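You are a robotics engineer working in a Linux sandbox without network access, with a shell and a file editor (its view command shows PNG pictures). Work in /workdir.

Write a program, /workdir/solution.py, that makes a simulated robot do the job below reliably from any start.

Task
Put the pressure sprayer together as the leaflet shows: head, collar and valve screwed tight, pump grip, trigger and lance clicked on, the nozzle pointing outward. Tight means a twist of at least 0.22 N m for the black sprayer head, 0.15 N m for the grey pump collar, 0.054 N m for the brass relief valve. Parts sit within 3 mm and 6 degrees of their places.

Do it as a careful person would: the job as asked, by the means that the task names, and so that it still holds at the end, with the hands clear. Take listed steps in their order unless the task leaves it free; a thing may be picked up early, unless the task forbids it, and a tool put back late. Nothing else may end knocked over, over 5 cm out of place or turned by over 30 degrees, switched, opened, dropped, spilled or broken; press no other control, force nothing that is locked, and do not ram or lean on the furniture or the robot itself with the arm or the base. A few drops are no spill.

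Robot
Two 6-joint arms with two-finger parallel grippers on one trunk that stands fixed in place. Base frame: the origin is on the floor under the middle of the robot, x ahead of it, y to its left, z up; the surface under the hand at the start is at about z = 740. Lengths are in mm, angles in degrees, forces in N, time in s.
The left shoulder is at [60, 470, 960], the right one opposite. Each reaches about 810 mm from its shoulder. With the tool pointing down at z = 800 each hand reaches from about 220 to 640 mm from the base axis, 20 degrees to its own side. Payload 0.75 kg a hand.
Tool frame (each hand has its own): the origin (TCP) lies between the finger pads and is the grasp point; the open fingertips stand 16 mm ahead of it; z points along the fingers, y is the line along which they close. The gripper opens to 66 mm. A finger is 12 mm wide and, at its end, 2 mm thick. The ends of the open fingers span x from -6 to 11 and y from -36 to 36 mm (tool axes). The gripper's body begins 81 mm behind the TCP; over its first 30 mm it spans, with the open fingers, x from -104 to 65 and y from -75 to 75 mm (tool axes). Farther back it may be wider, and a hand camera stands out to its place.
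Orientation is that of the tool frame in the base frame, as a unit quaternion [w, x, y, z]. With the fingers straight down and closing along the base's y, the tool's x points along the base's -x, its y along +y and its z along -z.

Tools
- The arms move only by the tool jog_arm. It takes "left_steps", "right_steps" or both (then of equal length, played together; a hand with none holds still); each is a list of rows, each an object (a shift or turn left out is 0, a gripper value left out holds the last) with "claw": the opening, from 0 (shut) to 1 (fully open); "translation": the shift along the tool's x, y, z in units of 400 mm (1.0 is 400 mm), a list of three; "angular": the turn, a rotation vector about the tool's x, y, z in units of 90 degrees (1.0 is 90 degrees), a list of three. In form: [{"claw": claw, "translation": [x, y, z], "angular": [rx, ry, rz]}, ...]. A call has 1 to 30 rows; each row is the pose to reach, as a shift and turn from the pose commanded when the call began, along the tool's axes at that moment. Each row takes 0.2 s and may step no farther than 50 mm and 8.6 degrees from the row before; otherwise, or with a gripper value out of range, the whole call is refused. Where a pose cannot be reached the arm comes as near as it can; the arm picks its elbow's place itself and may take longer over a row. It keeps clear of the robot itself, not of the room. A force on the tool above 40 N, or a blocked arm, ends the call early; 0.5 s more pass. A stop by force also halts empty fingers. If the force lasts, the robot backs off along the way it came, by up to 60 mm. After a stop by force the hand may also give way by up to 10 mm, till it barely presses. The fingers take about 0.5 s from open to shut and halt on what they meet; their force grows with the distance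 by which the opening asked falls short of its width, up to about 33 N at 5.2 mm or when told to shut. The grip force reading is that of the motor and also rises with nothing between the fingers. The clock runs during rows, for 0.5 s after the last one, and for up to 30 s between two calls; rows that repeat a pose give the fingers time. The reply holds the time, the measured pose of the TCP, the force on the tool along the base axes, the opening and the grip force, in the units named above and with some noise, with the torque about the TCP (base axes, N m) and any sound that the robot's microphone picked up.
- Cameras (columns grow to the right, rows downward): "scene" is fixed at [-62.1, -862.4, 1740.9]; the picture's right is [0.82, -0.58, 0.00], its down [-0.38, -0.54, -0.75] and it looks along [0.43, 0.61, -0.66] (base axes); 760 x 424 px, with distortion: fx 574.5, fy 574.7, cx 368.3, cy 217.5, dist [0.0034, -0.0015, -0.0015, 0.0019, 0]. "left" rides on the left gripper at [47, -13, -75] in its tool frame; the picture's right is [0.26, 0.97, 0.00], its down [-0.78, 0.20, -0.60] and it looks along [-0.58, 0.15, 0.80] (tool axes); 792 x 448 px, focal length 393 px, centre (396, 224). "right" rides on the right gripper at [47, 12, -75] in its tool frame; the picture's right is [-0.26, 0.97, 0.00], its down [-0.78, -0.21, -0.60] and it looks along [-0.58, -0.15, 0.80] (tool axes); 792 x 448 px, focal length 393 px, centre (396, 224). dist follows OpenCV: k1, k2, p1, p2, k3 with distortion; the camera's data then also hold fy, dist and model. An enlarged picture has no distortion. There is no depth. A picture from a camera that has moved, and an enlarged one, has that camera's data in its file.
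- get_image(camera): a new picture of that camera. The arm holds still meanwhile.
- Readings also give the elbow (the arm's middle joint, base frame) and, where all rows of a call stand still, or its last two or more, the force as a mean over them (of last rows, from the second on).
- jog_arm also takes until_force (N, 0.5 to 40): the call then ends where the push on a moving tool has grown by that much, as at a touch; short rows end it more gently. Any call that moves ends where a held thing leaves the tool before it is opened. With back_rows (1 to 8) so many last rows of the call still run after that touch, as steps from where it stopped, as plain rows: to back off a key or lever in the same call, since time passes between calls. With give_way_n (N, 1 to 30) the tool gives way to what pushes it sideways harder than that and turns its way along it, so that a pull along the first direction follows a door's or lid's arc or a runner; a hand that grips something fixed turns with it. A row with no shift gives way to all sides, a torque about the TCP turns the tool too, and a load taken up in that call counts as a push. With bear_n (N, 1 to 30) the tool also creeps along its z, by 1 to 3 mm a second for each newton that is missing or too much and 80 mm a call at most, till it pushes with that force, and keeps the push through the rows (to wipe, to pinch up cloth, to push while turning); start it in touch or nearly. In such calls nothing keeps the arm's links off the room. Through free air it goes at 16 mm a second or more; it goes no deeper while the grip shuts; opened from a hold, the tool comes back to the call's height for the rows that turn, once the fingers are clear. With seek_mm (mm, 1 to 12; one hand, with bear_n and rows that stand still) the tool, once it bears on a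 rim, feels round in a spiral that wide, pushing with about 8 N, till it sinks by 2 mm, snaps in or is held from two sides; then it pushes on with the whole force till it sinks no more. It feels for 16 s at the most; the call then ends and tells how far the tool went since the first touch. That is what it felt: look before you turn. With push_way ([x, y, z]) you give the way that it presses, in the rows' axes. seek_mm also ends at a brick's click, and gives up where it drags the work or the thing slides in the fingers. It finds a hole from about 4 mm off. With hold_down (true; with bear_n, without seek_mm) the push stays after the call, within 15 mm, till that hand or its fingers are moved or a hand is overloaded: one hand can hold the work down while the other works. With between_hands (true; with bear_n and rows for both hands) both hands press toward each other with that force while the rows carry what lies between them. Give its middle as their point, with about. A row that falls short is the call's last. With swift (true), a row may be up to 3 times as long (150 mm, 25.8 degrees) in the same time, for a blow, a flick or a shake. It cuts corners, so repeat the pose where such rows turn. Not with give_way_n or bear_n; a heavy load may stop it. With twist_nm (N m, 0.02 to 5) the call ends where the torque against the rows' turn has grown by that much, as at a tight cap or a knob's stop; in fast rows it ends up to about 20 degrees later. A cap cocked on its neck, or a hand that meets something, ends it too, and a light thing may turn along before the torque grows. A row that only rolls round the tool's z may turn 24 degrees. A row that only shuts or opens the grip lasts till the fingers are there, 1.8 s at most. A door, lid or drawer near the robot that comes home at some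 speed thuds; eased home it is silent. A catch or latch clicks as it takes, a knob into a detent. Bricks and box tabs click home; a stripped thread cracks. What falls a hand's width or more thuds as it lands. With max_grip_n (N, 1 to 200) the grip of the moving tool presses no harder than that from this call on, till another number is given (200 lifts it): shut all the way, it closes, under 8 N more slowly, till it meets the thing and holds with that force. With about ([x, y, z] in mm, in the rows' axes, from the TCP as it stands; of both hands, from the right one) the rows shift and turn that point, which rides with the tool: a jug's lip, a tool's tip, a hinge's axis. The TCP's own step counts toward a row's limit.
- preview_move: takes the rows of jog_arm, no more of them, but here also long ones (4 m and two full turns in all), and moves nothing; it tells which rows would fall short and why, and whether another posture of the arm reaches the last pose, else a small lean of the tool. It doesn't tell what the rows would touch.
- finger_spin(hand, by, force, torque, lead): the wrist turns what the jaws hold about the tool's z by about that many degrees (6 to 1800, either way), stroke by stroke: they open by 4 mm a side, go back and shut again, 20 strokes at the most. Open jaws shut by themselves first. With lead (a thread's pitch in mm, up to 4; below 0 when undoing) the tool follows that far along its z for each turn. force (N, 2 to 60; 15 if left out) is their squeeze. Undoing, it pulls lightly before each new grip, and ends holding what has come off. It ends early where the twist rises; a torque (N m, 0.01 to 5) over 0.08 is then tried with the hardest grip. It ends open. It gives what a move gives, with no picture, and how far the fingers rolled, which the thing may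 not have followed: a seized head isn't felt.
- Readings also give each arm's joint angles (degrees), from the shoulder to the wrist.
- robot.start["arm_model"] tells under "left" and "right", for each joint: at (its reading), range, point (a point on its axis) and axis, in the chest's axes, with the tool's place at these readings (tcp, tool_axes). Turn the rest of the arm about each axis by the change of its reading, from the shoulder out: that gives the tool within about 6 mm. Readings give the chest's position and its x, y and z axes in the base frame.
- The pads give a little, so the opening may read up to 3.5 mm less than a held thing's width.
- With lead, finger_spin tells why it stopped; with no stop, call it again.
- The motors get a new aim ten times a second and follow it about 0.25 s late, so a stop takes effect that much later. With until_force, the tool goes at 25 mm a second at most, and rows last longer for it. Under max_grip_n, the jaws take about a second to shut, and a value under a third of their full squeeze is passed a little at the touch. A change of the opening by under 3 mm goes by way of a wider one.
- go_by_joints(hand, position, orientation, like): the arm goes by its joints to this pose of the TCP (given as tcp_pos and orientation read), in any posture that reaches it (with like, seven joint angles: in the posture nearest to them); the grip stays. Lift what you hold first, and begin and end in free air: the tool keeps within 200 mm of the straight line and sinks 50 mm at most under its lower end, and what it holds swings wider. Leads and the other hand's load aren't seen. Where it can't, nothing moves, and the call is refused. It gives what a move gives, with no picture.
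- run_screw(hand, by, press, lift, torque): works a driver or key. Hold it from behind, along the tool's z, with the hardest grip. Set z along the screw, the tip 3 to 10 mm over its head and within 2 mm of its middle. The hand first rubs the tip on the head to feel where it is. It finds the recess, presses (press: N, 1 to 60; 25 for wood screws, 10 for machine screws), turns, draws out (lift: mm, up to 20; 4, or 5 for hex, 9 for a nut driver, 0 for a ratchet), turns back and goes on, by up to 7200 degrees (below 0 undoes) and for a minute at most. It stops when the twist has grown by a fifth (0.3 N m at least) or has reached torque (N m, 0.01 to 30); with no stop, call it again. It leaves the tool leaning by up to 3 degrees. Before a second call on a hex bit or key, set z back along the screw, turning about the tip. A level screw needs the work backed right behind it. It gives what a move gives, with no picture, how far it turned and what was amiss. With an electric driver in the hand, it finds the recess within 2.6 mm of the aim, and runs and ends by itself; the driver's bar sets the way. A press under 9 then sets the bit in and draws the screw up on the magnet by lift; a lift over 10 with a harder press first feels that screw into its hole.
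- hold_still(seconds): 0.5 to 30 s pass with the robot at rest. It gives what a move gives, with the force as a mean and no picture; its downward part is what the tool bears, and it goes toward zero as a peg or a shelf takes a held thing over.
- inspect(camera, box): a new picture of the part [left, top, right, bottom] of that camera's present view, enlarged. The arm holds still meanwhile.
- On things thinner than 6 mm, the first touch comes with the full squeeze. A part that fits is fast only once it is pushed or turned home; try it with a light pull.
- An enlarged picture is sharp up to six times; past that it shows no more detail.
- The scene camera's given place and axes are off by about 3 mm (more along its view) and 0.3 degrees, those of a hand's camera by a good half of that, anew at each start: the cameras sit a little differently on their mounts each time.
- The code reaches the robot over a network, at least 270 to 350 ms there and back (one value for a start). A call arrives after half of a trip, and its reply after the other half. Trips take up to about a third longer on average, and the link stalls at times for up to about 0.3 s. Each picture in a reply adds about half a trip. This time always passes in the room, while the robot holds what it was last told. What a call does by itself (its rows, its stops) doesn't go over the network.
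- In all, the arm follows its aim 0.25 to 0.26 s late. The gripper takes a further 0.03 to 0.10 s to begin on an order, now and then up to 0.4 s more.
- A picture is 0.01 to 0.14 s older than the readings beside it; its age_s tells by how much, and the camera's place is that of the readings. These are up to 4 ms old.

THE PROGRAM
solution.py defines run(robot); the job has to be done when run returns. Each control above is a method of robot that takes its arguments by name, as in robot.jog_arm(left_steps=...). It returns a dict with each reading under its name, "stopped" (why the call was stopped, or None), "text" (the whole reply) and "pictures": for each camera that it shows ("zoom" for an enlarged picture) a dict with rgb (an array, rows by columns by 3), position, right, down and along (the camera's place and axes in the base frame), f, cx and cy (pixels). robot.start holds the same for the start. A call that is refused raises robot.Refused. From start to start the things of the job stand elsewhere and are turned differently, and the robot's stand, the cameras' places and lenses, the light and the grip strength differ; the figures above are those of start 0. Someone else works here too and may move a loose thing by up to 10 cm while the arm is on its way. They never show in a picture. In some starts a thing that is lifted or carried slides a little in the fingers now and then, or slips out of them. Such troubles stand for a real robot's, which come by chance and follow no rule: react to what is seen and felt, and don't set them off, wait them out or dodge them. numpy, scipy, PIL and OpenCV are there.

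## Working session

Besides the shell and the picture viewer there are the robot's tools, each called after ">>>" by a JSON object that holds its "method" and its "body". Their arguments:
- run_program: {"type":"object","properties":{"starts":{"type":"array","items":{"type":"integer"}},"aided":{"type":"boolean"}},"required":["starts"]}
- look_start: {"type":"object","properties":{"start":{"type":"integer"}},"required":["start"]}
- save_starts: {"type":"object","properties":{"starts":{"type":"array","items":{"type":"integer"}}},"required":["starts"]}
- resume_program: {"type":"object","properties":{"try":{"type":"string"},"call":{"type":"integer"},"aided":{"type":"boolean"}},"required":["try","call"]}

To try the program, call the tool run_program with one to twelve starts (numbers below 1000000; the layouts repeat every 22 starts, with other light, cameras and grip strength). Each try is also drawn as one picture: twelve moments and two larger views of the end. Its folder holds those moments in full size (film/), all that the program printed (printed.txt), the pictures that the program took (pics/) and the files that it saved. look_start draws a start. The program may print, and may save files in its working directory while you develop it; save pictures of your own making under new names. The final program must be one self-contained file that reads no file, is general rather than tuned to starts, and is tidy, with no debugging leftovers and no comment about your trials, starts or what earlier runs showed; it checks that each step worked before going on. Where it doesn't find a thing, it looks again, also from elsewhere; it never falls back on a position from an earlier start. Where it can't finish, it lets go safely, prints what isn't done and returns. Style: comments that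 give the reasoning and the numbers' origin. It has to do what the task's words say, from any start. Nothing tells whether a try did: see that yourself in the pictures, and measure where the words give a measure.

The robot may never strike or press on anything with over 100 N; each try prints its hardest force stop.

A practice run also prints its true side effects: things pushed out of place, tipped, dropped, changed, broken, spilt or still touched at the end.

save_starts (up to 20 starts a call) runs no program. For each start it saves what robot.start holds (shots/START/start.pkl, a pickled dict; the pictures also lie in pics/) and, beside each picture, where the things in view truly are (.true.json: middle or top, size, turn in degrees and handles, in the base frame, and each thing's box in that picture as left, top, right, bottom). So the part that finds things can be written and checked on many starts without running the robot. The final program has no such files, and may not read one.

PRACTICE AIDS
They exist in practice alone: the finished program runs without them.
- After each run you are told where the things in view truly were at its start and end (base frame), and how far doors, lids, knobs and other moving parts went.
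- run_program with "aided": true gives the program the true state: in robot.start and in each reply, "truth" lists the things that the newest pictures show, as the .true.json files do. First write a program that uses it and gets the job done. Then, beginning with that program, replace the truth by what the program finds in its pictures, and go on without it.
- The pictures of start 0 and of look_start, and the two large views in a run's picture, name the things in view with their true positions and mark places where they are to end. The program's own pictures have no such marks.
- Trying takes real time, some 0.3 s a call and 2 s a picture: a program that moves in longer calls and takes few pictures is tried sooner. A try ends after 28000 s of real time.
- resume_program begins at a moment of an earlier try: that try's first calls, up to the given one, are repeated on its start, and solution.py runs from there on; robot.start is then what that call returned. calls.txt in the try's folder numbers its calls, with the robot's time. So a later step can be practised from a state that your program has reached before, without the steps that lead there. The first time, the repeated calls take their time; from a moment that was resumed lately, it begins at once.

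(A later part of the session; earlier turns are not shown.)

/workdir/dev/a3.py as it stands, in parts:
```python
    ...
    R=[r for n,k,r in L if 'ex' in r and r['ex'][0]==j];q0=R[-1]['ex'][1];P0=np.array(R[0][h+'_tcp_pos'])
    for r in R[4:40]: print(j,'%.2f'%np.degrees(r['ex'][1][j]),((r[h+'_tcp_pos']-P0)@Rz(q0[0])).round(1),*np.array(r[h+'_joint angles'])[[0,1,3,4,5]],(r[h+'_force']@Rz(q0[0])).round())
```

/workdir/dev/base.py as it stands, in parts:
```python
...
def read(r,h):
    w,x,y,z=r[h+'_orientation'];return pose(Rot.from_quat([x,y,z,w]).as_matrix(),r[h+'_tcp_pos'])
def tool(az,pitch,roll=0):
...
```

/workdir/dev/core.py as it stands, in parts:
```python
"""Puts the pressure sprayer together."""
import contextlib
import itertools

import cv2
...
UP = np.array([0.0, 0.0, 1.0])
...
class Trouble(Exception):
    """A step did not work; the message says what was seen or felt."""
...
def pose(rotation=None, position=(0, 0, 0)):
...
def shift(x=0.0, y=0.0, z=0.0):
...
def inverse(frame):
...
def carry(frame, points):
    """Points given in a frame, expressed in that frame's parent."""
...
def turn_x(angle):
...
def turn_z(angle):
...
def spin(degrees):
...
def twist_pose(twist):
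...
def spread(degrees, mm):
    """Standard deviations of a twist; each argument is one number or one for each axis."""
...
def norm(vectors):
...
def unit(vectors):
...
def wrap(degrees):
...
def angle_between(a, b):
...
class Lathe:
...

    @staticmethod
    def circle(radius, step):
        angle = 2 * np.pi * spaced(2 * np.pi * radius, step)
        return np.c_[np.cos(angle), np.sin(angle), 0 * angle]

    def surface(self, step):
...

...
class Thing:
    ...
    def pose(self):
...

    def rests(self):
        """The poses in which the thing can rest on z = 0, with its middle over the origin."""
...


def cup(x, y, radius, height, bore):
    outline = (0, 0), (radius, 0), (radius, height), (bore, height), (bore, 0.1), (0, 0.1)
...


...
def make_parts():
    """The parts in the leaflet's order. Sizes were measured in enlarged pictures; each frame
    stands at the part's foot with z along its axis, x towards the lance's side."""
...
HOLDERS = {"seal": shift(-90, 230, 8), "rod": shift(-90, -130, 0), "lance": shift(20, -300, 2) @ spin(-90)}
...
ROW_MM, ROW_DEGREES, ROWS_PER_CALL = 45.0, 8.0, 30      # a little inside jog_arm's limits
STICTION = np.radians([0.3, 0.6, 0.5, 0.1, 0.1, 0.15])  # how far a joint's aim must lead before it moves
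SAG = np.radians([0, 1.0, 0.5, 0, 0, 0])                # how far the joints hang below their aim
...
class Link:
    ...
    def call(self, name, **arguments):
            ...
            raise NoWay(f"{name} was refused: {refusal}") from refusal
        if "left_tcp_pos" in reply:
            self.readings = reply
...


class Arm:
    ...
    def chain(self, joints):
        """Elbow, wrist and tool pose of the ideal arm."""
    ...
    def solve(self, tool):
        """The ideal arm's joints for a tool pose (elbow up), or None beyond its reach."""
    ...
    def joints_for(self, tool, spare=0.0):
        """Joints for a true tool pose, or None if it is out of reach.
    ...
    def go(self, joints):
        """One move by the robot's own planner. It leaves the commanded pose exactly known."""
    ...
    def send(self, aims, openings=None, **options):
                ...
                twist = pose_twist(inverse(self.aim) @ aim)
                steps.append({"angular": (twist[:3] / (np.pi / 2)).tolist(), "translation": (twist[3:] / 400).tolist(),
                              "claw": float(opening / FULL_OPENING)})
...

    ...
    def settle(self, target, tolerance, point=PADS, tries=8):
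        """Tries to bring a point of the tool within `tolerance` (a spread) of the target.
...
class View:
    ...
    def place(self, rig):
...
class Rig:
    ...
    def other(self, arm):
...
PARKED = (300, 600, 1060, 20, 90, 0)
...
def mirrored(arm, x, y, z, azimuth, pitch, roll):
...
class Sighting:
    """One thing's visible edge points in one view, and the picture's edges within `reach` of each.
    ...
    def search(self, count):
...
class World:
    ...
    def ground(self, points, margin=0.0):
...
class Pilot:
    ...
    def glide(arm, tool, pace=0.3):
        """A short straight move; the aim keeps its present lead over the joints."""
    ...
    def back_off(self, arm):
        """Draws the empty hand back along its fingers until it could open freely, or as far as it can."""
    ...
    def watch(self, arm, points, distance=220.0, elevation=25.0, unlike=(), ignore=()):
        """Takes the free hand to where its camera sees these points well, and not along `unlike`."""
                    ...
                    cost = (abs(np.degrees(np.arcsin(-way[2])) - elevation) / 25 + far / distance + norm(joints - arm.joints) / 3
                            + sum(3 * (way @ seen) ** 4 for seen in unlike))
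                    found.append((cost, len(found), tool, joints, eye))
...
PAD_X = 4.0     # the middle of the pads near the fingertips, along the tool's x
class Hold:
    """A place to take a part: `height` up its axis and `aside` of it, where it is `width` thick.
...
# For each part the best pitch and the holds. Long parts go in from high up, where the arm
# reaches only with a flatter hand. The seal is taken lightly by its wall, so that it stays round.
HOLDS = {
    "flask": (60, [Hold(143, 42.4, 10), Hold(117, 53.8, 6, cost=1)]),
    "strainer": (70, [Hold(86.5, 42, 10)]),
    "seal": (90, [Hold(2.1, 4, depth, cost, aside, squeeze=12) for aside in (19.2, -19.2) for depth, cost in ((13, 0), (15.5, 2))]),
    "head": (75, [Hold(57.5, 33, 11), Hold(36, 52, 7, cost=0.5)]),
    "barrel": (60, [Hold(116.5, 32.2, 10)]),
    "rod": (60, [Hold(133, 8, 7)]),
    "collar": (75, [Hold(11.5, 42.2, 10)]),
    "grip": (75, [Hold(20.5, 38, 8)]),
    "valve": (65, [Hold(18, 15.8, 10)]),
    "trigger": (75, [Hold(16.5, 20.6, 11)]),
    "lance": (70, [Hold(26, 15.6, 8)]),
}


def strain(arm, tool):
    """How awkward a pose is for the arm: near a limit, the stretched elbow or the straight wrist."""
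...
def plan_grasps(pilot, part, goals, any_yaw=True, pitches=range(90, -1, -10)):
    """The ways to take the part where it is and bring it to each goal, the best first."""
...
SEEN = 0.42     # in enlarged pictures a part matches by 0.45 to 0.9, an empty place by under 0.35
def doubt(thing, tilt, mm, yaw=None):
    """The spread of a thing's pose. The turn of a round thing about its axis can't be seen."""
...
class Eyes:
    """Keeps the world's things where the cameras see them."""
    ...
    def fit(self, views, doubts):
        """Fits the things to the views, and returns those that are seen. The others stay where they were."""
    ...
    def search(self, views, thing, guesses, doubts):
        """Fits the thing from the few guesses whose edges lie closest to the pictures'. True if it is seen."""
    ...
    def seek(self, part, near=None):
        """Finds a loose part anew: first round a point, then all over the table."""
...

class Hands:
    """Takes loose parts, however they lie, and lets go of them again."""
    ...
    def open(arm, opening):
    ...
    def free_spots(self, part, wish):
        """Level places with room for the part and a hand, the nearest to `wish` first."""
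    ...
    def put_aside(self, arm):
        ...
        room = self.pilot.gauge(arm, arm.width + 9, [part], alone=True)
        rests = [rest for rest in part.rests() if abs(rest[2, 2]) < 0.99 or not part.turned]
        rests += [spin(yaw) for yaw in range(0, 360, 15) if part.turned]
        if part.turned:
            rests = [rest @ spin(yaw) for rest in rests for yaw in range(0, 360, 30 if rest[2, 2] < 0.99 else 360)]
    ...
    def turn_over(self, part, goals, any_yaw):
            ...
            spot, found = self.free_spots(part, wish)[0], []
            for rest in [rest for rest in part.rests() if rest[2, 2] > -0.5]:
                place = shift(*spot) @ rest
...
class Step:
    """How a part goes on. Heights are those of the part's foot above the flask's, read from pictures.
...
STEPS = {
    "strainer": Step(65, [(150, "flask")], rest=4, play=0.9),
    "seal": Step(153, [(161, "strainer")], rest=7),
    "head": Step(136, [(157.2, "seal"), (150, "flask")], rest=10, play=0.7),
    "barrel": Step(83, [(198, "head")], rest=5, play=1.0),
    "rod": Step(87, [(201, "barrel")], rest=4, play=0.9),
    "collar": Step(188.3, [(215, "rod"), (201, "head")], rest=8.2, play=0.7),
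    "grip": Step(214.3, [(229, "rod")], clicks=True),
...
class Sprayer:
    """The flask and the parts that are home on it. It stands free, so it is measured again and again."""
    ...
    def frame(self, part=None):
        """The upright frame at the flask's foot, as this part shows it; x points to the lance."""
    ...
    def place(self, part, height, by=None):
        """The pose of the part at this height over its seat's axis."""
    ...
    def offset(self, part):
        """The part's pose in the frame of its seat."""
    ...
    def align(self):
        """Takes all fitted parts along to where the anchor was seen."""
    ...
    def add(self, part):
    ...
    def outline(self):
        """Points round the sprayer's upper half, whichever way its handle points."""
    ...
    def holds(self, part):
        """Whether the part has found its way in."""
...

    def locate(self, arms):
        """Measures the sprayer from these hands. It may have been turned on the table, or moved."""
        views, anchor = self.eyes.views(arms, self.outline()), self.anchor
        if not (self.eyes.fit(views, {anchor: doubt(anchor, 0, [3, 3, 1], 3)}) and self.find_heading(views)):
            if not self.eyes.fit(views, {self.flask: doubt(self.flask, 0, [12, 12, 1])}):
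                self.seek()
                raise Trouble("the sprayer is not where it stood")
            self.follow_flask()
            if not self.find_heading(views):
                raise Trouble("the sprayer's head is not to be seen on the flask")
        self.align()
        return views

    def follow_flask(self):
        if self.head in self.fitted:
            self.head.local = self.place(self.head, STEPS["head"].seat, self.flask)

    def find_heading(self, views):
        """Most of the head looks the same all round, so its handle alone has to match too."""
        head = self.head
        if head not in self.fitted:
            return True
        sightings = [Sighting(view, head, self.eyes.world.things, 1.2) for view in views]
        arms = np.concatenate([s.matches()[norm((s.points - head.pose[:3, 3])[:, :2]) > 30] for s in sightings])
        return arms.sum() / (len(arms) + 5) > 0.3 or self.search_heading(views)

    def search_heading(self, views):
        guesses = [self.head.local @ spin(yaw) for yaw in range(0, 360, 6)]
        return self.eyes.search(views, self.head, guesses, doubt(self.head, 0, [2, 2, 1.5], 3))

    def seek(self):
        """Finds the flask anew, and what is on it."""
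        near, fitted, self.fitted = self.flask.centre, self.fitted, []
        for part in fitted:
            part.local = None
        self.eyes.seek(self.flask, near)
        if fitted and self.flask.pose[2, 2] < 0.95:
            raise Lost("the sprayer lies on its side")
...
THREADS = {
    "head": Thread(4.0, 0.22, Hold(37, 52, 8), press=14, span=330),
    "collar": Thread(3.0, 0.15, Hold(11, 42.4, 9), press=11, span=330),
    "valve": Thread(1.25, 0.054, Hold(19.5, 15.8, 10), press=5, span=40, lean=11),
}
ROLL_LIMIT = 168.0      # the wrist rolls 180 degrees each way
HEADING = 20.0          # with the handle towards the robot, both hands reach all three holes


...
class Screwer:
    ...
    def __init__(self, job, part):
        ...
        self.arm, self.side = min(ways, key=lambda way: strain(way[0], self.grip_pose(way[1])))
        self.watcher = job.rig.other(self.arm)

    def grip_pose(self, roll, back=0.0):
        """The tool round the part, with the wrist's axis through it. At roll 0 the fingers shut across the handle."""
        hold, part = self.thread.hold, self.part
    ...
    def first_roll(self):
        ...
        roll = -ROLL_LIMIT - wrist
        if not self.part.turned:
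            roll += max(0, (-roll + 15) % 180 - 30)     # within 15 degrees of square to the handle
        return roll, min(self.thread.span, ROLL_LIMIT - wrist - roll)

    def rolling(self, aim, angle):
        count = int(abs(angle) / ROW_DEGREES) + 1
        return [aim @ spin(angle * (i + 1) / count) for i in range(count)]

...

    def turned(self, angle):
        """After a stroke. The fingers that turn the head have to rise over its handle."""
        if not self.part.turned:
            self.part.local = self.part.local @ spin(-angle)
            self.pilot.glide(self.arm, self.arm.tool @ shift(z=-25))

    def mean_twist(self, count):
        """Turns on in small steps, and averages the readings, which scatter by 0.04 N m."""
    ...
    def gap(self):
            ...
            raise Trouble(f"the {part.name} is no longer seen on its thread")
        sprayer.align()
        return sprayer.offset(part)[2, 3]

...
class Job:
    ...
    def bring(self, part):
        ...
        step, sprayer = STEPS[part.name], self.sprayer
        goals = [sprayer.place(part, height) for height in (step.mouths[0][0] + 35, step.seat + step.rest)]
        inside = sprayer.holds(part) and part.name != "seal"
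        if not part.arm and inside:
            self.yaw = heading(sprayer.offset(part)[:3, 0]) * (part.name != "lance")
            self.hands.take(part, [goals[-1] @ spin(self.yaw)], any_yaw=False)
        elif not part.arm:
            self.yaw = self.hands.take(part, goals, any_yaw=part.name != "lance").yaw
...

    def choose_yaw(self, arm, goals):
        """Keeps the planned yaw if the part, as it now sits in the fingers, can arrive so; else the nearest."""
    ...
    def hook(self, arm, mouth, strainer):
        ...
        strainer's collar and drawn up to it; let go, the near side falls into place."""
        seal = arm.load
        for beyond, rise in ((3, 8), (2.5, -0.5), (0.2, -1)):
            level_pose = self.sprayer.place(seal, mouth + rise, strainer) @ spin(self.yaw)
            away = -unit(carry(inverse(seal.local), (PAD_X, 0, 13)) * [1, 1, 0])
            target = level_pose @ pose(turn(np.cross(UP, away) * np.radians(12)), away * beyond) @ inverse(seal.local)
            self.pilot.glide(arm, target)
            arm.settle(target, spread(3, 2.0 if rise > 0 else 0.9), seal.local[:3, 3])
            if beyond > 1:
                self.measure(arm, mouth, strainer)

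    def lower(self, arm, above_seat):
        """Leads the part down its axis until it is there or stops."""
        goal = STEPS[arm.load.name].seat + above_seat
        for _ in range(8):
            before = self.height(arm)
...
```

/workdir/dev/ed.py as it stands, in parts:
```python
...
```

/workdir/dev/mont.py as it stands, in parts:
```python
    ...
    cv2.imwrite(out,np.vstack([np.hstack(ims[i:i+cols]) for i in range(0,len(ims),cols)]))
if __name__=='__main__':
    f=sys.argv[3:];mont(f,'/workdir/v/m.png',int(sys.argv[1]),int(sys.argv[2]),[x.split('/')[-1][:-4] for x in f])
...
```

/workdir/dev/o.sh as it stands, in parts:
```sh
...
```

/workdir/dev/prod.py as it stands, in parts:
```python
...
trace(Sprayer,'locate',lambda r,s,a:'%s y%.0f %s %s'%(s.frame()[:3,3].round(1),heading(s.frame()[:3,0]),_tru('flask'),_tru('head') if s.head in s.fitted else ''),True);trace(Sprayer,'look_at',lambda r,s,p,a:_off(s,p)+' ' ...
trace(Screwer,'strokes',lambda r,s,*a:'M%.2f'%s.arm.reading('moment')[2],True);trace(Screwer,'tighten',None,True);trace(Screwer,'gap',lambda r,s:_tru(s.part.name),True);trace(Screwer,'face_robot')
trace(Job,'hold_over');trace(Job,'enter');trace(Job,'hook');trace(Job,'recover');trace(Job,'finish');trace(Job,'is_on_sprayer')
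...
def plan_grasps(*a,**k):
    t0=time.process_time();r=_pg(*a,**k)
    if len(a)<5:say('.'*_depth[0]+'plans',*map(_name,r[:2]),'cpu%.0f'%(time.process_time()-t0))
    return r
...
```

View /workdir/runs/036_start23/film.png

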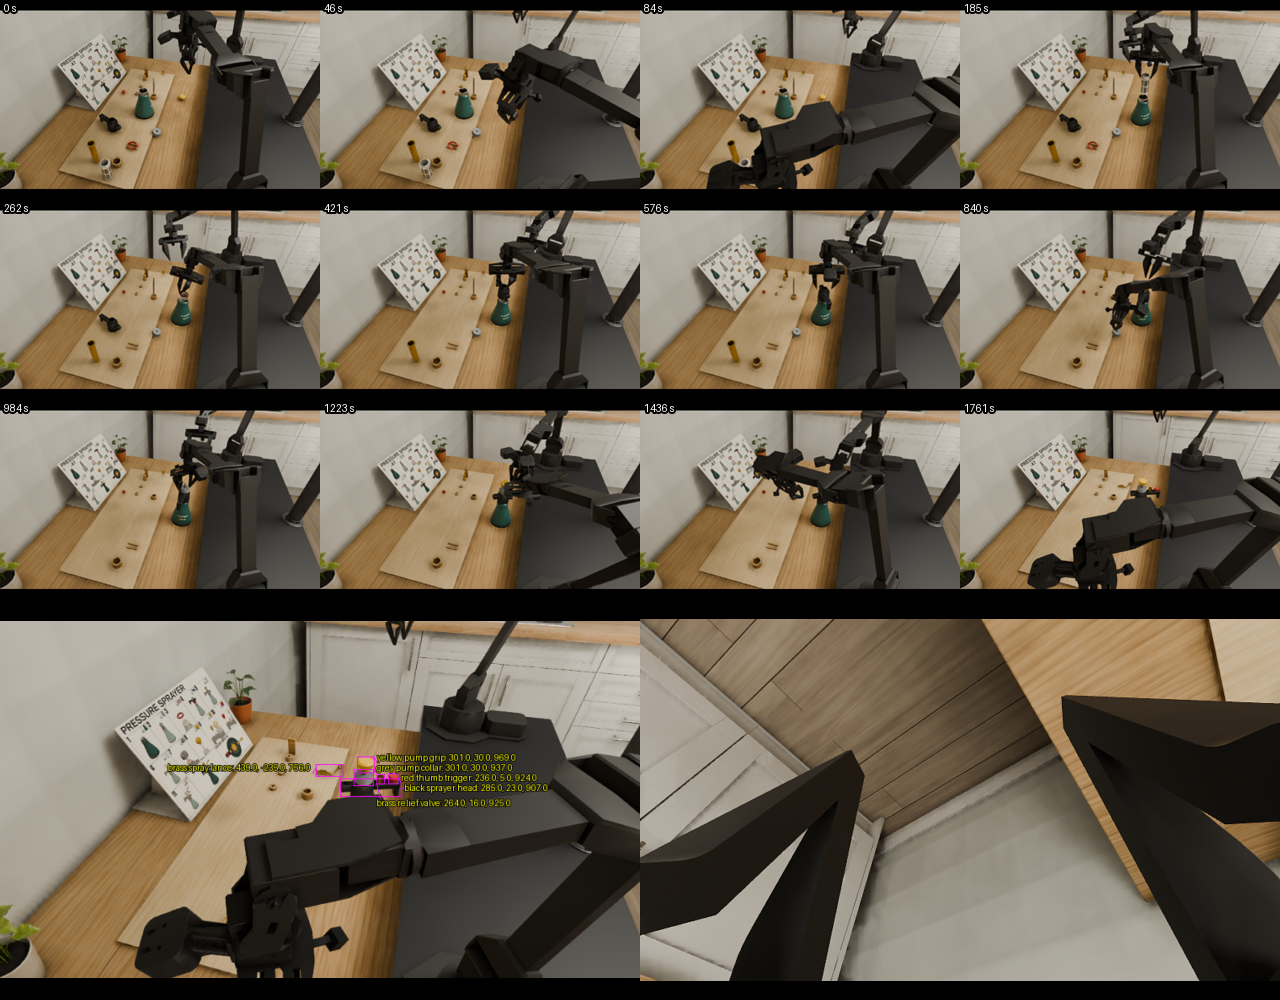

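```bash
cd /workdir; r=runs/036_start23; ./py dev/mont.py 4 384 $r/shot_0227* $r/shot_0234* $r/shot_0161*_0[0-9][13579].jpg $r/shot_0440* $r/shot_0446* $r/shot_0422* $r/shot_0749* $r/shot_0876*_*[05].jpg; dev/o.sh 036 545 602 | cut -c1-150; ./py - <<'E'
from replay import *
L=load('runs/036_start23')
for i in [225,226,227,228,229,230,234,438,439,440,441,442,446]:
    n,k,r=L[i];print(i,n,r.get('left_grip_width'),r.get('left_grasp_force'),r.get('t'))
E
```

```text
545 ..fit() -> [collar,rod] collar q0.75 d[0 0 0] r[-0.1 0 0] rod q0.53 d[0.5 0.4 1.5] r[-0.1 0.6 0] lr
545 .measure(L 215 rod) -> rel[0 -1.1 -3.1] tilt0.4
545 enter(L 201 head)
548 ..fit() -> [collar,head] collar q0.73 d[0 0 0] r[0 -0.2 0] head q0.68 d[-1 -0.4 1.2] r[0 0 0.6] lr
548 .measure(L 201 head) -> rel[0.2 -1 3.2] tilt0.6
557 .settle(L tries=25) -> miss[-0.2 0.4 0.5] 0.7deg
563 ..fit() -> [collar,head] collar q0.74 d[0 0 0] r[0.3 -1 0] head q0.66 d[0 0.2 0.2] r[0 0 -0.2] lr
563 .measure(L 201 head) -> rel[0.8 -1.3 -0.4] tilt1.5
566 ..fit() -> [collar,head] collar q0.74 d[0.1 0 0.1] r[0 -0.1 0] head q0.65 d[-0.1 0 -0.2] r[0 0 0.1] lr
566 .measure(L 201 head) -> rel[-0.2 -1 0] tilt0.7
569 .settle(L tries=25) -> miss[0 0.2 0.5] 0.5deg
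573 ..fit() -> [collar,head] collar q0.74 d[0 0 0] r[0.1 0.1 0] head q0.67 d[-0.6 -0.8 -0.1] r[0 0 0.1] lr
573 .measure(L 201 head) -> rel[0 0.4 -3.5] tilt1.2
573 lower(L 8.20) -> off[-0.4 0 9.2] tilt1.2 yaw-165
573 release(L)
578 .search(collar) -> True collar q0.72 d[-1.6 0.3 -1.4] r[-0.2 -0.4 0] rl
578 .fit() -> [collar,head] collar q0.72 d[-0.1 0 0] head q0.67 d[1.3 0.2 -0.8] r[0 0 -0.2] rl
578 look_at(collar [R,L]) -> True off[0.3 0 8.4] tilt0.5 yaw-165 true [288.0, 33.0, 945.0] y-100 t0
588 watch(R 310 20 ignore=[flask,strainer,seal,head,barrel,rod,collar]) -> az83 el24 d311
590 ..fit() -> [head] head q0.63 d[0.4 0.5 0] r[0 0 -0.1] lr
590 .locate([L,R]) -> [288.1 30.8 740.1] y-96 true [288.0, 33.0, 815.0] y-166 t0 true [290.0, 51.0, 907.0] y-97 t0
590 .fit() -> [collar,head] collar q0.76 d[-0.2 0 0.6] r[-0.2 -0.4 0] head q0.59 d[0 0.1 0.8] lr
590 gap() -> 8.31 true [288.0, 33.0, 945.0] y-100 t0
593 strokes(330 1) -> M0.00
595 ..fit() -> [head] head q0.66 d[-0.2 0.1 -0.6] r[0 0 -0.2] lr
595 .locate([L,R]) -> [288.3 31 740.3] y-97 true [288.0, 33.0, 815.0] y-167 t0 true [290.0, 51.0, 907.0] y-97 t0
595 .fit() -> [collar,head] collar q0.79 d[-0.3 -0.2 -1.7] r[-0.1 -0.4 0] head q0.62 d[-0.3 0.3 0.8] r[0 0 -0.1] lr
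595 gap() -> 5.73 true [288.0, 33.0, 942.0] y-68 t0
600 strokes(330 1) -> M0.00
602 ..fit() -> [head] head q0.65 d[-0.1 -0.5 -1] r[0 0 -0.2] lr
602 .locate([L,R]) -> [288 31.4 740.1] y-97 true [288.0, 33.0, 815.0] y-167 t0 true [290.0, 51.0, 907.0] y-97 t0
602 .fit() -> [collar,head] collar q0.78 d[-0.3 -0.2 -1.9] r[-0.1 -0.4 0] head q0.61 d[-0.2 0.2 0.8] r[0 0 -0.2] lr
602 gap() -> 3.02 true [288.0, 33.0, 939.0] y-33 t0
225 jog_arm 30.9 32.9 384.8
226 jog_arm 30.9 32.9 386.8
227 inspect None None None
228 jog_arm 30.9 33.0 393.2
229 jog_arm 30.9 32.8 399.1
230 jog_arm 30.9 33.1 403.4
234 inspect None None None
438 jog_arm 30.6 32.8 714.8
439 jog_arm 30.6 33.3 717.1
440 inspect None None None
441 jog_arm 30.6 32.9 723.9
442 jog_arm 30.6 33.1 725.5
446 inspect None None None
```

View /workdir/v/m.png

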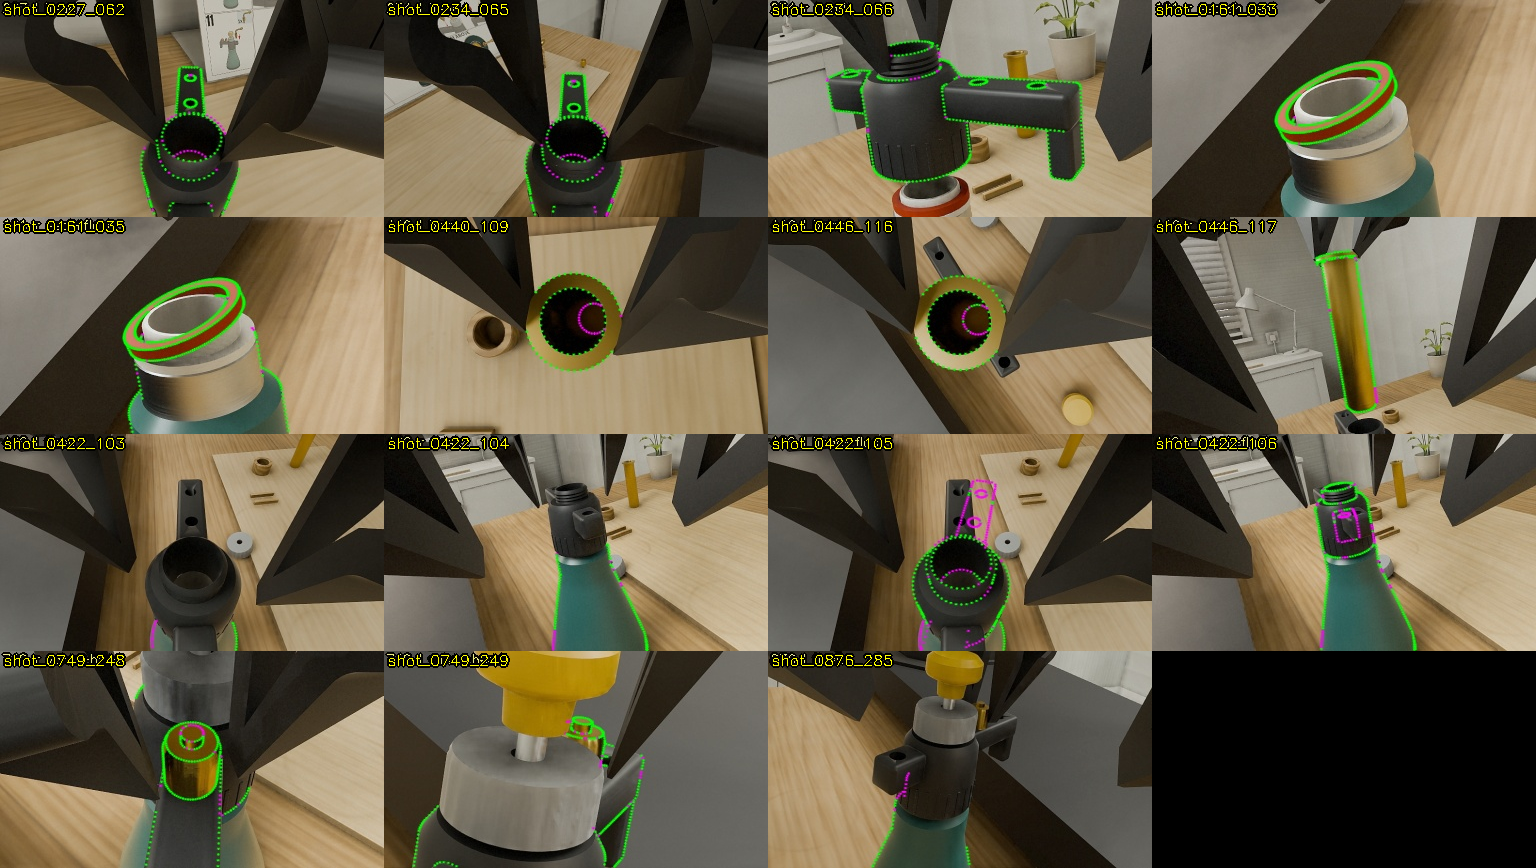

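```bash
cd /workdir
./py - <<'E'
from ed import *
swap('25','    def rests(self):','def cup(','''    @functools.cache
    def rests(self, steadiness=6.0):
        """The poses in which the thing rests on z = 0, with its middle over the origin, and to which
        it comes back when it is tilted by `steadiness` degrees."""
        tilts = [turn_x(np.radians(tilt)) @ turn_z(np.radians(roll)) for tilt in range(0, 181, 2)
                 for roll in ([0] if self.turned or tilt % 180 == 0 else range(0, 360, 5))]
        ups = np.array(tilts)[:, 2]
        heights = ((self.skin.mean(0) - self.skin[ConvexHull(self.skin).vertices]) @ ups.T).max(0)
        frames = [spin(yaw) @ pose(tilt) @ shift(*-self.middle) for tilt, height in zip(tilts, heights)
                  if height <= heights[ups @ tilt[2] > np.cos(np.radians(steadiness + 0.1))].min()
                  for yaw in ([0] if self.turned and abs(tilt[2, 2]) > 0.99 else range(0, 360, 15))]
        return [shift(z=-carry(frame, self.skin)[:, 2].min()) @ frame for frame in frames]


''')
sub('10',('import contextlib\n','import contextlib\nimport functools\n'))
sub('60',('+ sum(3 * (way @ seen) ** 4 for seen in unlike))','+ sum(3 * (unit(way[:2]) @ unit(seen[:2])) ** 4 for seen in unlike))'))
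swap('65','HOLDS = {','def strain','''HOLDS = {
    "flask": (60, [Hold(141, 42.4, 10), Hold(117, 53.8, 6, cost=0.6)]),
    "strainer": (70, [Hold(86.5, 42, 4), Hold(86.5, 42, 10, cost=1)]),
    "seal": (90, [Hold(2.1, 4, depth, cost, aside, squeeze=12) for aside in (19.2, -19.2) for depth, cost in ((13, 0), (15.5, 2))]),
    "head": (75, [Hold(34, 52, 7), Hold(57.5, 33, 11, cost=1)]),
    "barrel": (60, [Hold(116.5, 32.2, 4), Hold(116.5, 32.2, 10, cost=1)]),
    "rod": (60, [Hold(133, 8, 7), Hold(133, 8, 13.5, cost=1.5)]),
    "collar": (75, [Hold(9, 42.2, 10), Hold(11.5, 42.2, 10, cost=0.7)]),
    "grip": (75, [Hold(20.5, 38, 6)]),
    "valve": (65, [Hold(16, 15.8, 10)]),
    "trigger": (75, [Hold(16.5, 20.6, 11)]),
    "lance": (70, [Hold(26, 15.6, 8), Hold(25, 15.6, 11, cost=1)]),
}


''')
sub('65',("# reaches only with a flatter hand. The seal is taken lightly by its wall, so that it stays round.",
"# reaches only with a flatter hand. Deep holds come first, as they outlast a slide. The seal is\n# taken lightly by its wall, so that it stays round."))
sub('80',('rest=4, play=0.9),\n    "seal"','rest=13, play=0.9),\n    "seal"'),('[(198, "head")], rest=5','[(198, "head")], rest=13'),
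 ('Step(188.3, [(215, "rod"), (201, "head")], rest=8.2','Step(188.9, [(215, "rod"), (201, "head")], rest=7.7'))
swap('80','    def locate(self, arms):','    def seek(self):','''    def locate(self, arms):
        """Measures the sprayer from these hands. It may have been turned on the table, or moved."""
        views, anchor = self.eyes.views(arms, self.outline()), self.anchor
        if not self.eyes.fit(views, {anchor: doubt(anchor, 0, [3, 3, 1], 3)}):
            if not self.eyes.fit(views, {self.flask: doubt(self.flask, 0, [12, 12, 1])}):
                self.seek()
                raise Trouble("the sprayer is not where it stood")
            self.follow_flask()
        if anchor is self.head:
            self.find_handle(views)
        self.align()
        return views

    def follow_flask(self):
        if self.head in self.fitted:
            self.head.local = self.place(self.head, STEPS["head"].seat, self.flask)

    def find_handle(self, views):
        """Most of the head looks the same all round, so its handle alone has to match too."""
        head = self.head
        sightings = [Sighting(view, head, self.eyes.world.things, 1.2) for view in views]
        matches = np.concatenate([s.matches()[norm((s.points - head.pose[:3, 3])[:, :2]) > 30] for s in sightings])
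        if matches.sum() / (len(matches) + 5) < SEEN:
            guesses = [head.local @ spin(yaw) for yaw in range(0, 360, 6)]
            if not self.eyes.search(views, head, guesses, doubt(head, 0, [2, 2, 1.5], 3)):
                raise Trouble("the sprayer's head is not to be seen on the flask")

    @property
    def heading(self):
        return heading(self.frame()[:3, 0])

    def turn(self, angle):
        """Notes a turn of the whole sprayer."""
        self.head.local = self.head.local @ spin(angle)
        self.align()

''')
sub('85',('HEADING = 20.0          # with the handle towards the robot, both hands reach all three holes\n',''),
('''        self.watcher = job.rig.other(self.arm)
''','''        self.watcher = job.rig.other(self.arm)
        # Where the handle or the valve is in the fingers' circle, they rise to wind back.
        self.hemmed = part is self.sprayer.head or job.world.parts["valve"] in self.sprayer.fitted
'''),
('        if not self.part.turned:\n            roll +=','        if self.hemmed:\n            roll +='),
('''    def rolling(self, aim, angle):
        count = int(abs(angle) / ROW_DEGREES) + 1
''','''    @staticmethod
    def rolling(aim, angle):
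        """Rows that roll the hand. It winds back (below 0) faster than it screws."""
        count = int(abs(angle) / (10 if angle > 0 else 22)) + 1
'''))
swap('85','    def turned(self, angle):','    def mean_twist','''    def turned(self, angle):
        if self.part is self.sprayer.head:
            self.part.local = self.part.local @ spin(-angle)
        if self.hemmed:
            self.pilot.glide(self.arm, self.arm.tool @ shift(z=-25))

''')
swap('85','        sprayer.align()\n        return sprayer.offset(part)[2, 3]',None,'''        if part is sprayer.head:
            sprayer.find_handle(views)
        sprayer.align()
        return sprayer.offset(part)[2, 3]

    def begin(self):
        """Takes both hands to their places, and returns the gap."""
        sprayer, part = self.sprayer, self.part
        self.take_place()
        points = carry(part.pose, part.skin[::len(part.skin) // 40])
        self.pilot.watch(self.watcher, points, 310, 20, ignore=[part] if self.thread.lean else [part, sprayer.flask, *sprayer.fitted])
        return self.gap()

    def run(self):
        """Runs the part down in quick strokes, and near its seat in slow ones that feel the twist."""
        thread, sprayer, part = self.thread, self.sprayer, self.part
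        gap = first = self.begin()
        turns, stalled, firm = 0.0, False, 0
        while firm < 2:
            span, left, twist = self.take_place(), 360 * gap / thread.lead, 0.0
            gap_before, heading_before = gap, sprayer.heading
            if left < 75 or stalled:
                angle, twist = 39, self.tighten()
            else:
                count = int(np.clip((left - 60) / span, 1, 4)) if thread.lean else 1
                angle = min(span, left + 30) * count
                self.strokes(angle / count, count)
            turns, gap = turns + angle / 360, self.gap()
            dragged = abs(wrap(sprayer.heading - heading_before)) > 5
            stalled = gap < SEATED and (stalled or dragged or gap_before - gap < 0.4 * thread.lead * angle / 360)
            # A twist just over the mark may be noise, unless it comes twice or the flask turned along.
            sure = dragged or twist > thread.twist + 0.12
            firm = firm + 1 + sure if twist > 1.2 * thread.twist else 0
            if gap > SEATED + max(0, first - 0.5 * thread.lead * (turns - 1)):
                raise Trouble(f"the {part.name} doesn't go down its thread")
            if turns > first / thread.lead * 1.4 + 2:
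                raise Trouble(f"the {part.name} doesn't get tight")
        if abs(gap) > SEATED:
            raise Trouble(f"the {part.name} is tight but not on its seat")
        self.pilot.back_off(self.arm)

    def turn_sprayer(self, angle):
        """Turns the whole sprayer by this tight part, in the direction that tightens it."""
        wanted = self.sprayer.heading - angle
        self.begin()
        for _ in range(4):
            angle = (self.sprayer.heading - wanted + 20) % 360 - 20
            if angle < 8:
                break
            angle = min(angle + 3, self.take_place())
            self.strokes(angle)
            self.sprayer.turn(-angle)
            self.gap()
        self.pilot.back_off(self.arm)


''')
sub('85',('ROLL_LIMIT = 168.0      # the wrist rolls 180 degrees each way\n','ROLL_LIMIT = 168.0      # the wrist rolls 180 degrees each way\nSEATED = 1.5            # a gap is measured to some 0.5 mm\n'))
sub('75',('for rest in part.rests() if abs(rest[2, 2]) < 0.99 or not part.turned]\n        rests += [spin(yaw) for yaw in range(0, 360, 15) if part.turned]\n','for rest in part.rests(STEADY)]\n'),
('''        rests = [rest for rest in part.rests(STEADY)]
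        if part.turned:
            rests = [rest @ spin(yaw) for rest in rests for yaw in range(0, 360, 30 if rest[2, 2] < 0.99 else 360)]
''','''        rests = [rest @ spin(yaw) for rest in part.rests(STEADY) for yaw in range(0, 360, 15 if part.turned else 360)]
'''),
('for rest in part.rests() if rest[2, 2] > -0.5]','for rest in part.rests(STEADY) if rest[2, 2] > -0.5]'),
('class Hands:','STEADY = 24.0       # degrees: a part is put down only in a way that it doesn\'t easily fall from\n\n\nclass Hands:'))
swap('90','        seal = arm.load\n','    def lower(','''        seal = arm.load
        for beyond, rise, play in ((3, 8, 2.0), (2.5, -0.5, 1.1), (0.2, -1, 0.7)):
            for attempt in range(3):
                level_pose = self.sprayer.place(seal, mouth + rise, strainer) @ spin(self.yaw)
                away = -unit(carry(inverse(seal.local), (PAD_X, 0, 13)) * [1, 1, 0])
                target = level_pose @ pose(turn(np.cross(UP, away) * np.radians(12)), away * beyond)
                if attempt == 0:
                    self.pilot.glide(arm, target @ inverse(seal.local))
                elif norm((seal.pose - target)[:3, 3] * [1, 1, 0.6]) < play + 0.3:
                    break
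                arm.settle(target @ inverse(seal.local), spread(3, play * np.array([1, 1, 1.6])), seal.local[:3, 3], tries=12)
                self.measure(arm, mouth, strainer)

''')
sub('90',('''        goals = [sprayer.place(part, height) for height in (step.mouths[0][0] + 35, step.seat + step.rest)]
        inside = sprayer.holds(part) and part.name != "seal"
''','''        inside = sprayer.holds(part) and part.name != "seal"
        if step.aside and not part.arm and not inside:
            self.face(part)
        goals = self.goals(part)
'''),
('''    def choose_yaw(self''','''    def goals(self, part):
        """The part's poses high over its place, and where it is let go."""
        step = STEPS[part.name]
        return [self.sprayer.place(part, height) for height in (step.mouths[0][0] + 35, step.seat + step.rest)]

    def face(self, part):
        """Turns the sprayer if the part's hole is hard to reach as it stands."""
        @functools.cache
        def cost(angle):
            self.sprayer.turn(-angle)
            plans = plan_grasps(self.pilot, part, self.goals(part), part.turned)
            self.sprayer.turn(angle)
            return plans[0].cost if plans else 9.0

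        if cost(0) > 3:
            best = min(range(0, 340, 20), key=lambda angle: angle / 300 + sum(cost((angle + by) % 360) for by in (-20, 0, 0, 20)))
            if cost(best) < cost(0) - 1:
                Screwer(self, self.world.parts["collar"]).turn_sprayer(best)

    def choose_yaw(self'''))
sub('dev/prod.py',("trace(Screwer,'face_robot')","trace(Screwer,'turn_sprayer');trace(Job,'face',None,True)"),("if len(a)<5:say","if len(a)<5 and sys._getframe(1).f_code.co_name=='take':say"))
E
cat > dev/fake.py <<'EOF'
"""kinematic stand-in: checks planning over layouts without vision or contact"""
import sys,os,json,pickle
os.makedirs('/tmp/fake%s'%sys.argv[1],exist_ok=True);os.chdir('/tmp/fake%s'%sys.argv[1])
exec(compile(''.join(open('/workdir/dev/'+f).read() for f in('core.py','hook.py','prod.py')),'/workdir/solution.py','exec'))
SHOTS=False
class Robot:
    class Refused(Exception):pass
    def __init__(s,start):s.start=start;s.r={k:v for k,v in start.items() if k not in('pictures','truth')};s.job=None;s.t=0;s.n=0
    def _set(s,arm,aim,opening):
        q=arm.solve(aim)+SAG-s.lag(arm,arm.solve(aim));T=arm.chain(q)[2];sg=[-1,1,1,-1,1,-1] if arm.side=='left' else 1
        s.r=dict(s.r,**{arm.side+'_tcp_pos':T[:3,3],arm.side+'_orientation':np.roll(Rotation.from_matrix(T[:3,:3]).as_quat(),1),arm.side+'_joint angles':list(np.insert(np.degrees(q)*sg,2,0)),arm.side+'_grip_width':opening if opening else (s.r[arm.side+'_grip_width']-6 if s.was.get(arm.side) else s.r[arm.side+'_grip_width'])})
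        s.was[arm.side]=opening
    was={};at={}
    def lag(s,arm,a):
        q=s.at[arm.side]=np.clip(s.at.get(arm.side,a),a-STICTION,a+STICTION);return a-q
    def _reply(s,dt):s.t+=dt+.9;_st['t']=s.t;_st['n']+=1;return dict(s.r,text='',stopped=None)
    def jog_arm(s,**k):
        for arm in s.job.rig.arms.values():
            for row in k.get(arm.side+'_steps',[]):s._set(arm,arm.aim@twist_pose(np.r_[np.array(row['angular'])*np.pi/2,np.array(row['translation'])*400]),row['claw']*66);s.t+=.2
        return s._reply(0)
    def go_by_joints(s,hand,position,orientation,like):
        arm=s.job.rig.arms[hand];s._set(arm,pose(Rotation.from_quat(np.roll(orientation,-1)).as_matrix(),position),arm.opening);return s._reply(1)
    def hold_still(s,seconds):return s._reply(seconds)
def layout(job,n):
    T={}
    for f in glob.glob('/workdir/shots/%d/pics/*.true.json'%n):
        for t in json.load(open(f))['things']:T[t['name'].split()[-1].replace('tube','strainer')]=t
    W=job.world;b=T['board'];W.board.local=shift(*b['centre'][:2],749)@spin(b['yaw']+90)
    for f in W.fixtures.values():f.local=W.board.local
    for p in W.parts.values():
        if p.name in HOLDERS:p.local=W.board.local@HOLDERS[p.name]
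        elif p.name in T:t=T[p.name];p.local=shift(*t['centre'])@spin(t['yaw'])@pose(turn_x(np.radians(t['tilt'] if t['tilt']>45 else 0)))@shift(*-p.middle);p.local=shift(z=W.ground(p.centre,5)-carry(p.local,p.skin)[:,2].min())@p.local
    for p in W.parts.values():
        if p.local is None:p.local=shift(*job.hands.free_spots(p,np.array([500,0,740]))[0]);say('hidden',p.name)
def make(n):
    R=Robot(pickle.load(open('/workdir/shots/%d/start.pkl'%n,'rb')));R.at={};R.was={};job=R.job=Job(R);layout(job,n)
    for arm in job.rig.arms.values():arm.go(arm.joints_for(mirrored(arm,*PARKED)))
    return job
Eyes.views=lambda s,arms,*a:[None];Eyes.fit=lambda s,v,d:list(d);Sprayer.find_handle=lambda s,v:None;Eyes.confirm=lambda s,p:True
def _look(s,p,arms):
    st=STEPS[p.name];p.local=s.place(p,st.seat+st.rest*(p.name in THREADS))@spin(heading(s.offset(p)[:3,0]));return True
Sprayer.look_at=_look
_strokes=Screwer.strokes
def _s(s,angle,count=1):_strokes(s,angle,count);s.part.local=shift(z=-min(s.sprayer.offset(s.part)[2,3],angle*count/360*s.thread.lead))@s.part.local
Screwer.strokes=_s
_tight=Screwer.tighten
def _t(s):
    _tight(s);s.part.local=shift(z=-s.sprayer.offset(s.part)[2,3])@s.part.local
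    if s.part.name=='collar':s.sprayer.turn(np.random.uniform(0,360))
    return 1.
Screwer.tighten=_t
_click=Job.click
def _c(s,arm,n):s.lower(arm,0);s.clicked.add(arm.load)
Job.click=_c
if __name__=='__main__':
  for n in map(int,sys.argv[2:]):
    say('LAYOUT',n);np.random.seed(n);job=make(n);res=[];t0=time.process_time();print=lambda *a:(res.append(a[0]),say('PRINT',*a))
    try:
        for p in job.world.parts.values():_do(job,p)
    except Lost as e:res.append(str(e))
    except Exception:res.append(traceback.format_exc())
    builtins.print(n,'t%.0f cpu%.0f'%(_st['t'],time.process_time()-t0),job.sprayer.frame()[:2,3].round(),list(dict.fromkeys(res)),flush=True)
EOF
./build dev/prod.py; ./py - <<'E'
from core import *
for p in make_parts():print(p.name,[sorted({(round(angle_between(r[:3,2],UP)),round(heading(r[2,:3]))) for r in p.rests(s)}) for s in (6.,24.)])
E
(./py dev/fake.py a 0 1 2 3 4 5 6 7 8 9 10 & ./py dev/fake.py b 11 12 13 14 15 16 17 18 19 20 21; wait)
```

```text
flask [[(0, 0), (102, 90), (180, 90)], [(0, 0), (102, 90), (180, 90)]]
strainer [[(0, 0), (88, 90), (180, 90)], [(0, 0), (88, 90), (180, 90)]]
seal [[(0, 0), (90, 90), (180, 90)], [(0, 0), (180, 90)]]
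head [[(0, 0), (90, -80), (90, 0), (90, 80), (156, -60), (156, 60), (168, -10)], [(0, 0), (90, -80), (90, 80), (168, -10)]]
barrel [[(0, 0), (88, 90), (180, 90)], [(88, 90), (180, 90)]]
rod [[(0, 0), (92, 90)], [(92, 90)]]
collar [[(0, 0), (90, 90), (180, 90)], [(0, 0), (90, 90), (180, 90)]]
grip [[(0, 0), (58, 90), (90, 90), (180, 90)], [(0, 0), (58, 90), (180, 90)]]
valve [[(0, 0), (90, 90), (180, 90)], [(90, 90)]]
trigger [[(0, 0), (52, 90), (90, 90), (136, 90), (180, 90)], [(52, 90), (90, 90), (180, 90)]]
lance [[(52, -180), (52, -170), (52, 170), (54, -155), (54, 155), (82, -100), (82, 100), (90, -90), (90, 90), (98, -85), (98, 85), (106, -80), (106, 0), (106, 80)], [(90, -90), (90, 90)]]
0 t862 cpu35 [323.  63.] []
1 t914 cpu63 [290.  30.] ['strainer: there is no free way for the right arm', 'lance: there is no free way for the right arm']
2 t942 cpu81 [290. 120.] ['trigger: there is no free way for the left arm']
3 t873 cpu29 [320.  50.] []
4 t859 cpu53 [290. -30.] ['valve: there is no free way for the left arm']
5 t915 cpu35 [340. 200.] []
6 t235 cpu8 [ 290. -120.] ["seal: a straight move leads out of the left arm's reach", 'the seal would not go on in 6 attempts']
7 t900 cpu39 [277.  63.] ['strainer: there is no free way for the right arm', 'strainer: the right hand finds no place to look from']Traceback (most recent call last):
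  File "/workdir/dev/fake.py", line 57, in <module>
    say('LAYOUT',n);np.random.seed(n);job=make(n);res=[];t0=time.process_time();print=lambda *a:(res.append(a[0]),say('PRINT',*a))
                                          ~~~~^^^
  File "/workdir/dev/fake.py", line 36, in make
    R=Robot(pickle.load(open('/workdir/shots/%d/start.pkl'%n,'rb')));R.at={};R.was={};job=R.job=Job(R);layout(job,n)
                                                                                                       ~~~~~~^^^^^^^
  File "/workdir/dev/fake.py", line 28, in layout
    W=job.world;b=T['board'];W.board.local=shift(*b['centre'][:2],749)@spin(b['yaw']+90)
                  ~^^^^^^^^^
KeyError: 'board'
Traceback (most recent call last):
  File "/workdir/dev/fake.py", line 57, in <module>
    say('LAYOUT',n);np.random.seed(n);job=make(n);res=[];t0=time.process_time();print=lambda *a:(res.append(a[0]),say('PRINT',*a))
                                          ~~~~^^^
  File "/workdir/dev/fake.py", line 36, in make
    R=Robot(pickle.load(open('/workdir/shots/%d/start.pkl'%n,'rb')));R.at={};R.was={};job=R.job=Job(R);layout(job,n)
                                                                                                       ~~~~~~^^^^^^^
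  File "/workdir/dev/fake.py", line 28, in layout
    W=job.world;b=T['board'];W.board.local=shift(*b['centre'][:2],749)@spin(b['yaw']+90)
                  ~^^^^^^^^^
KeyError: 'board'
```

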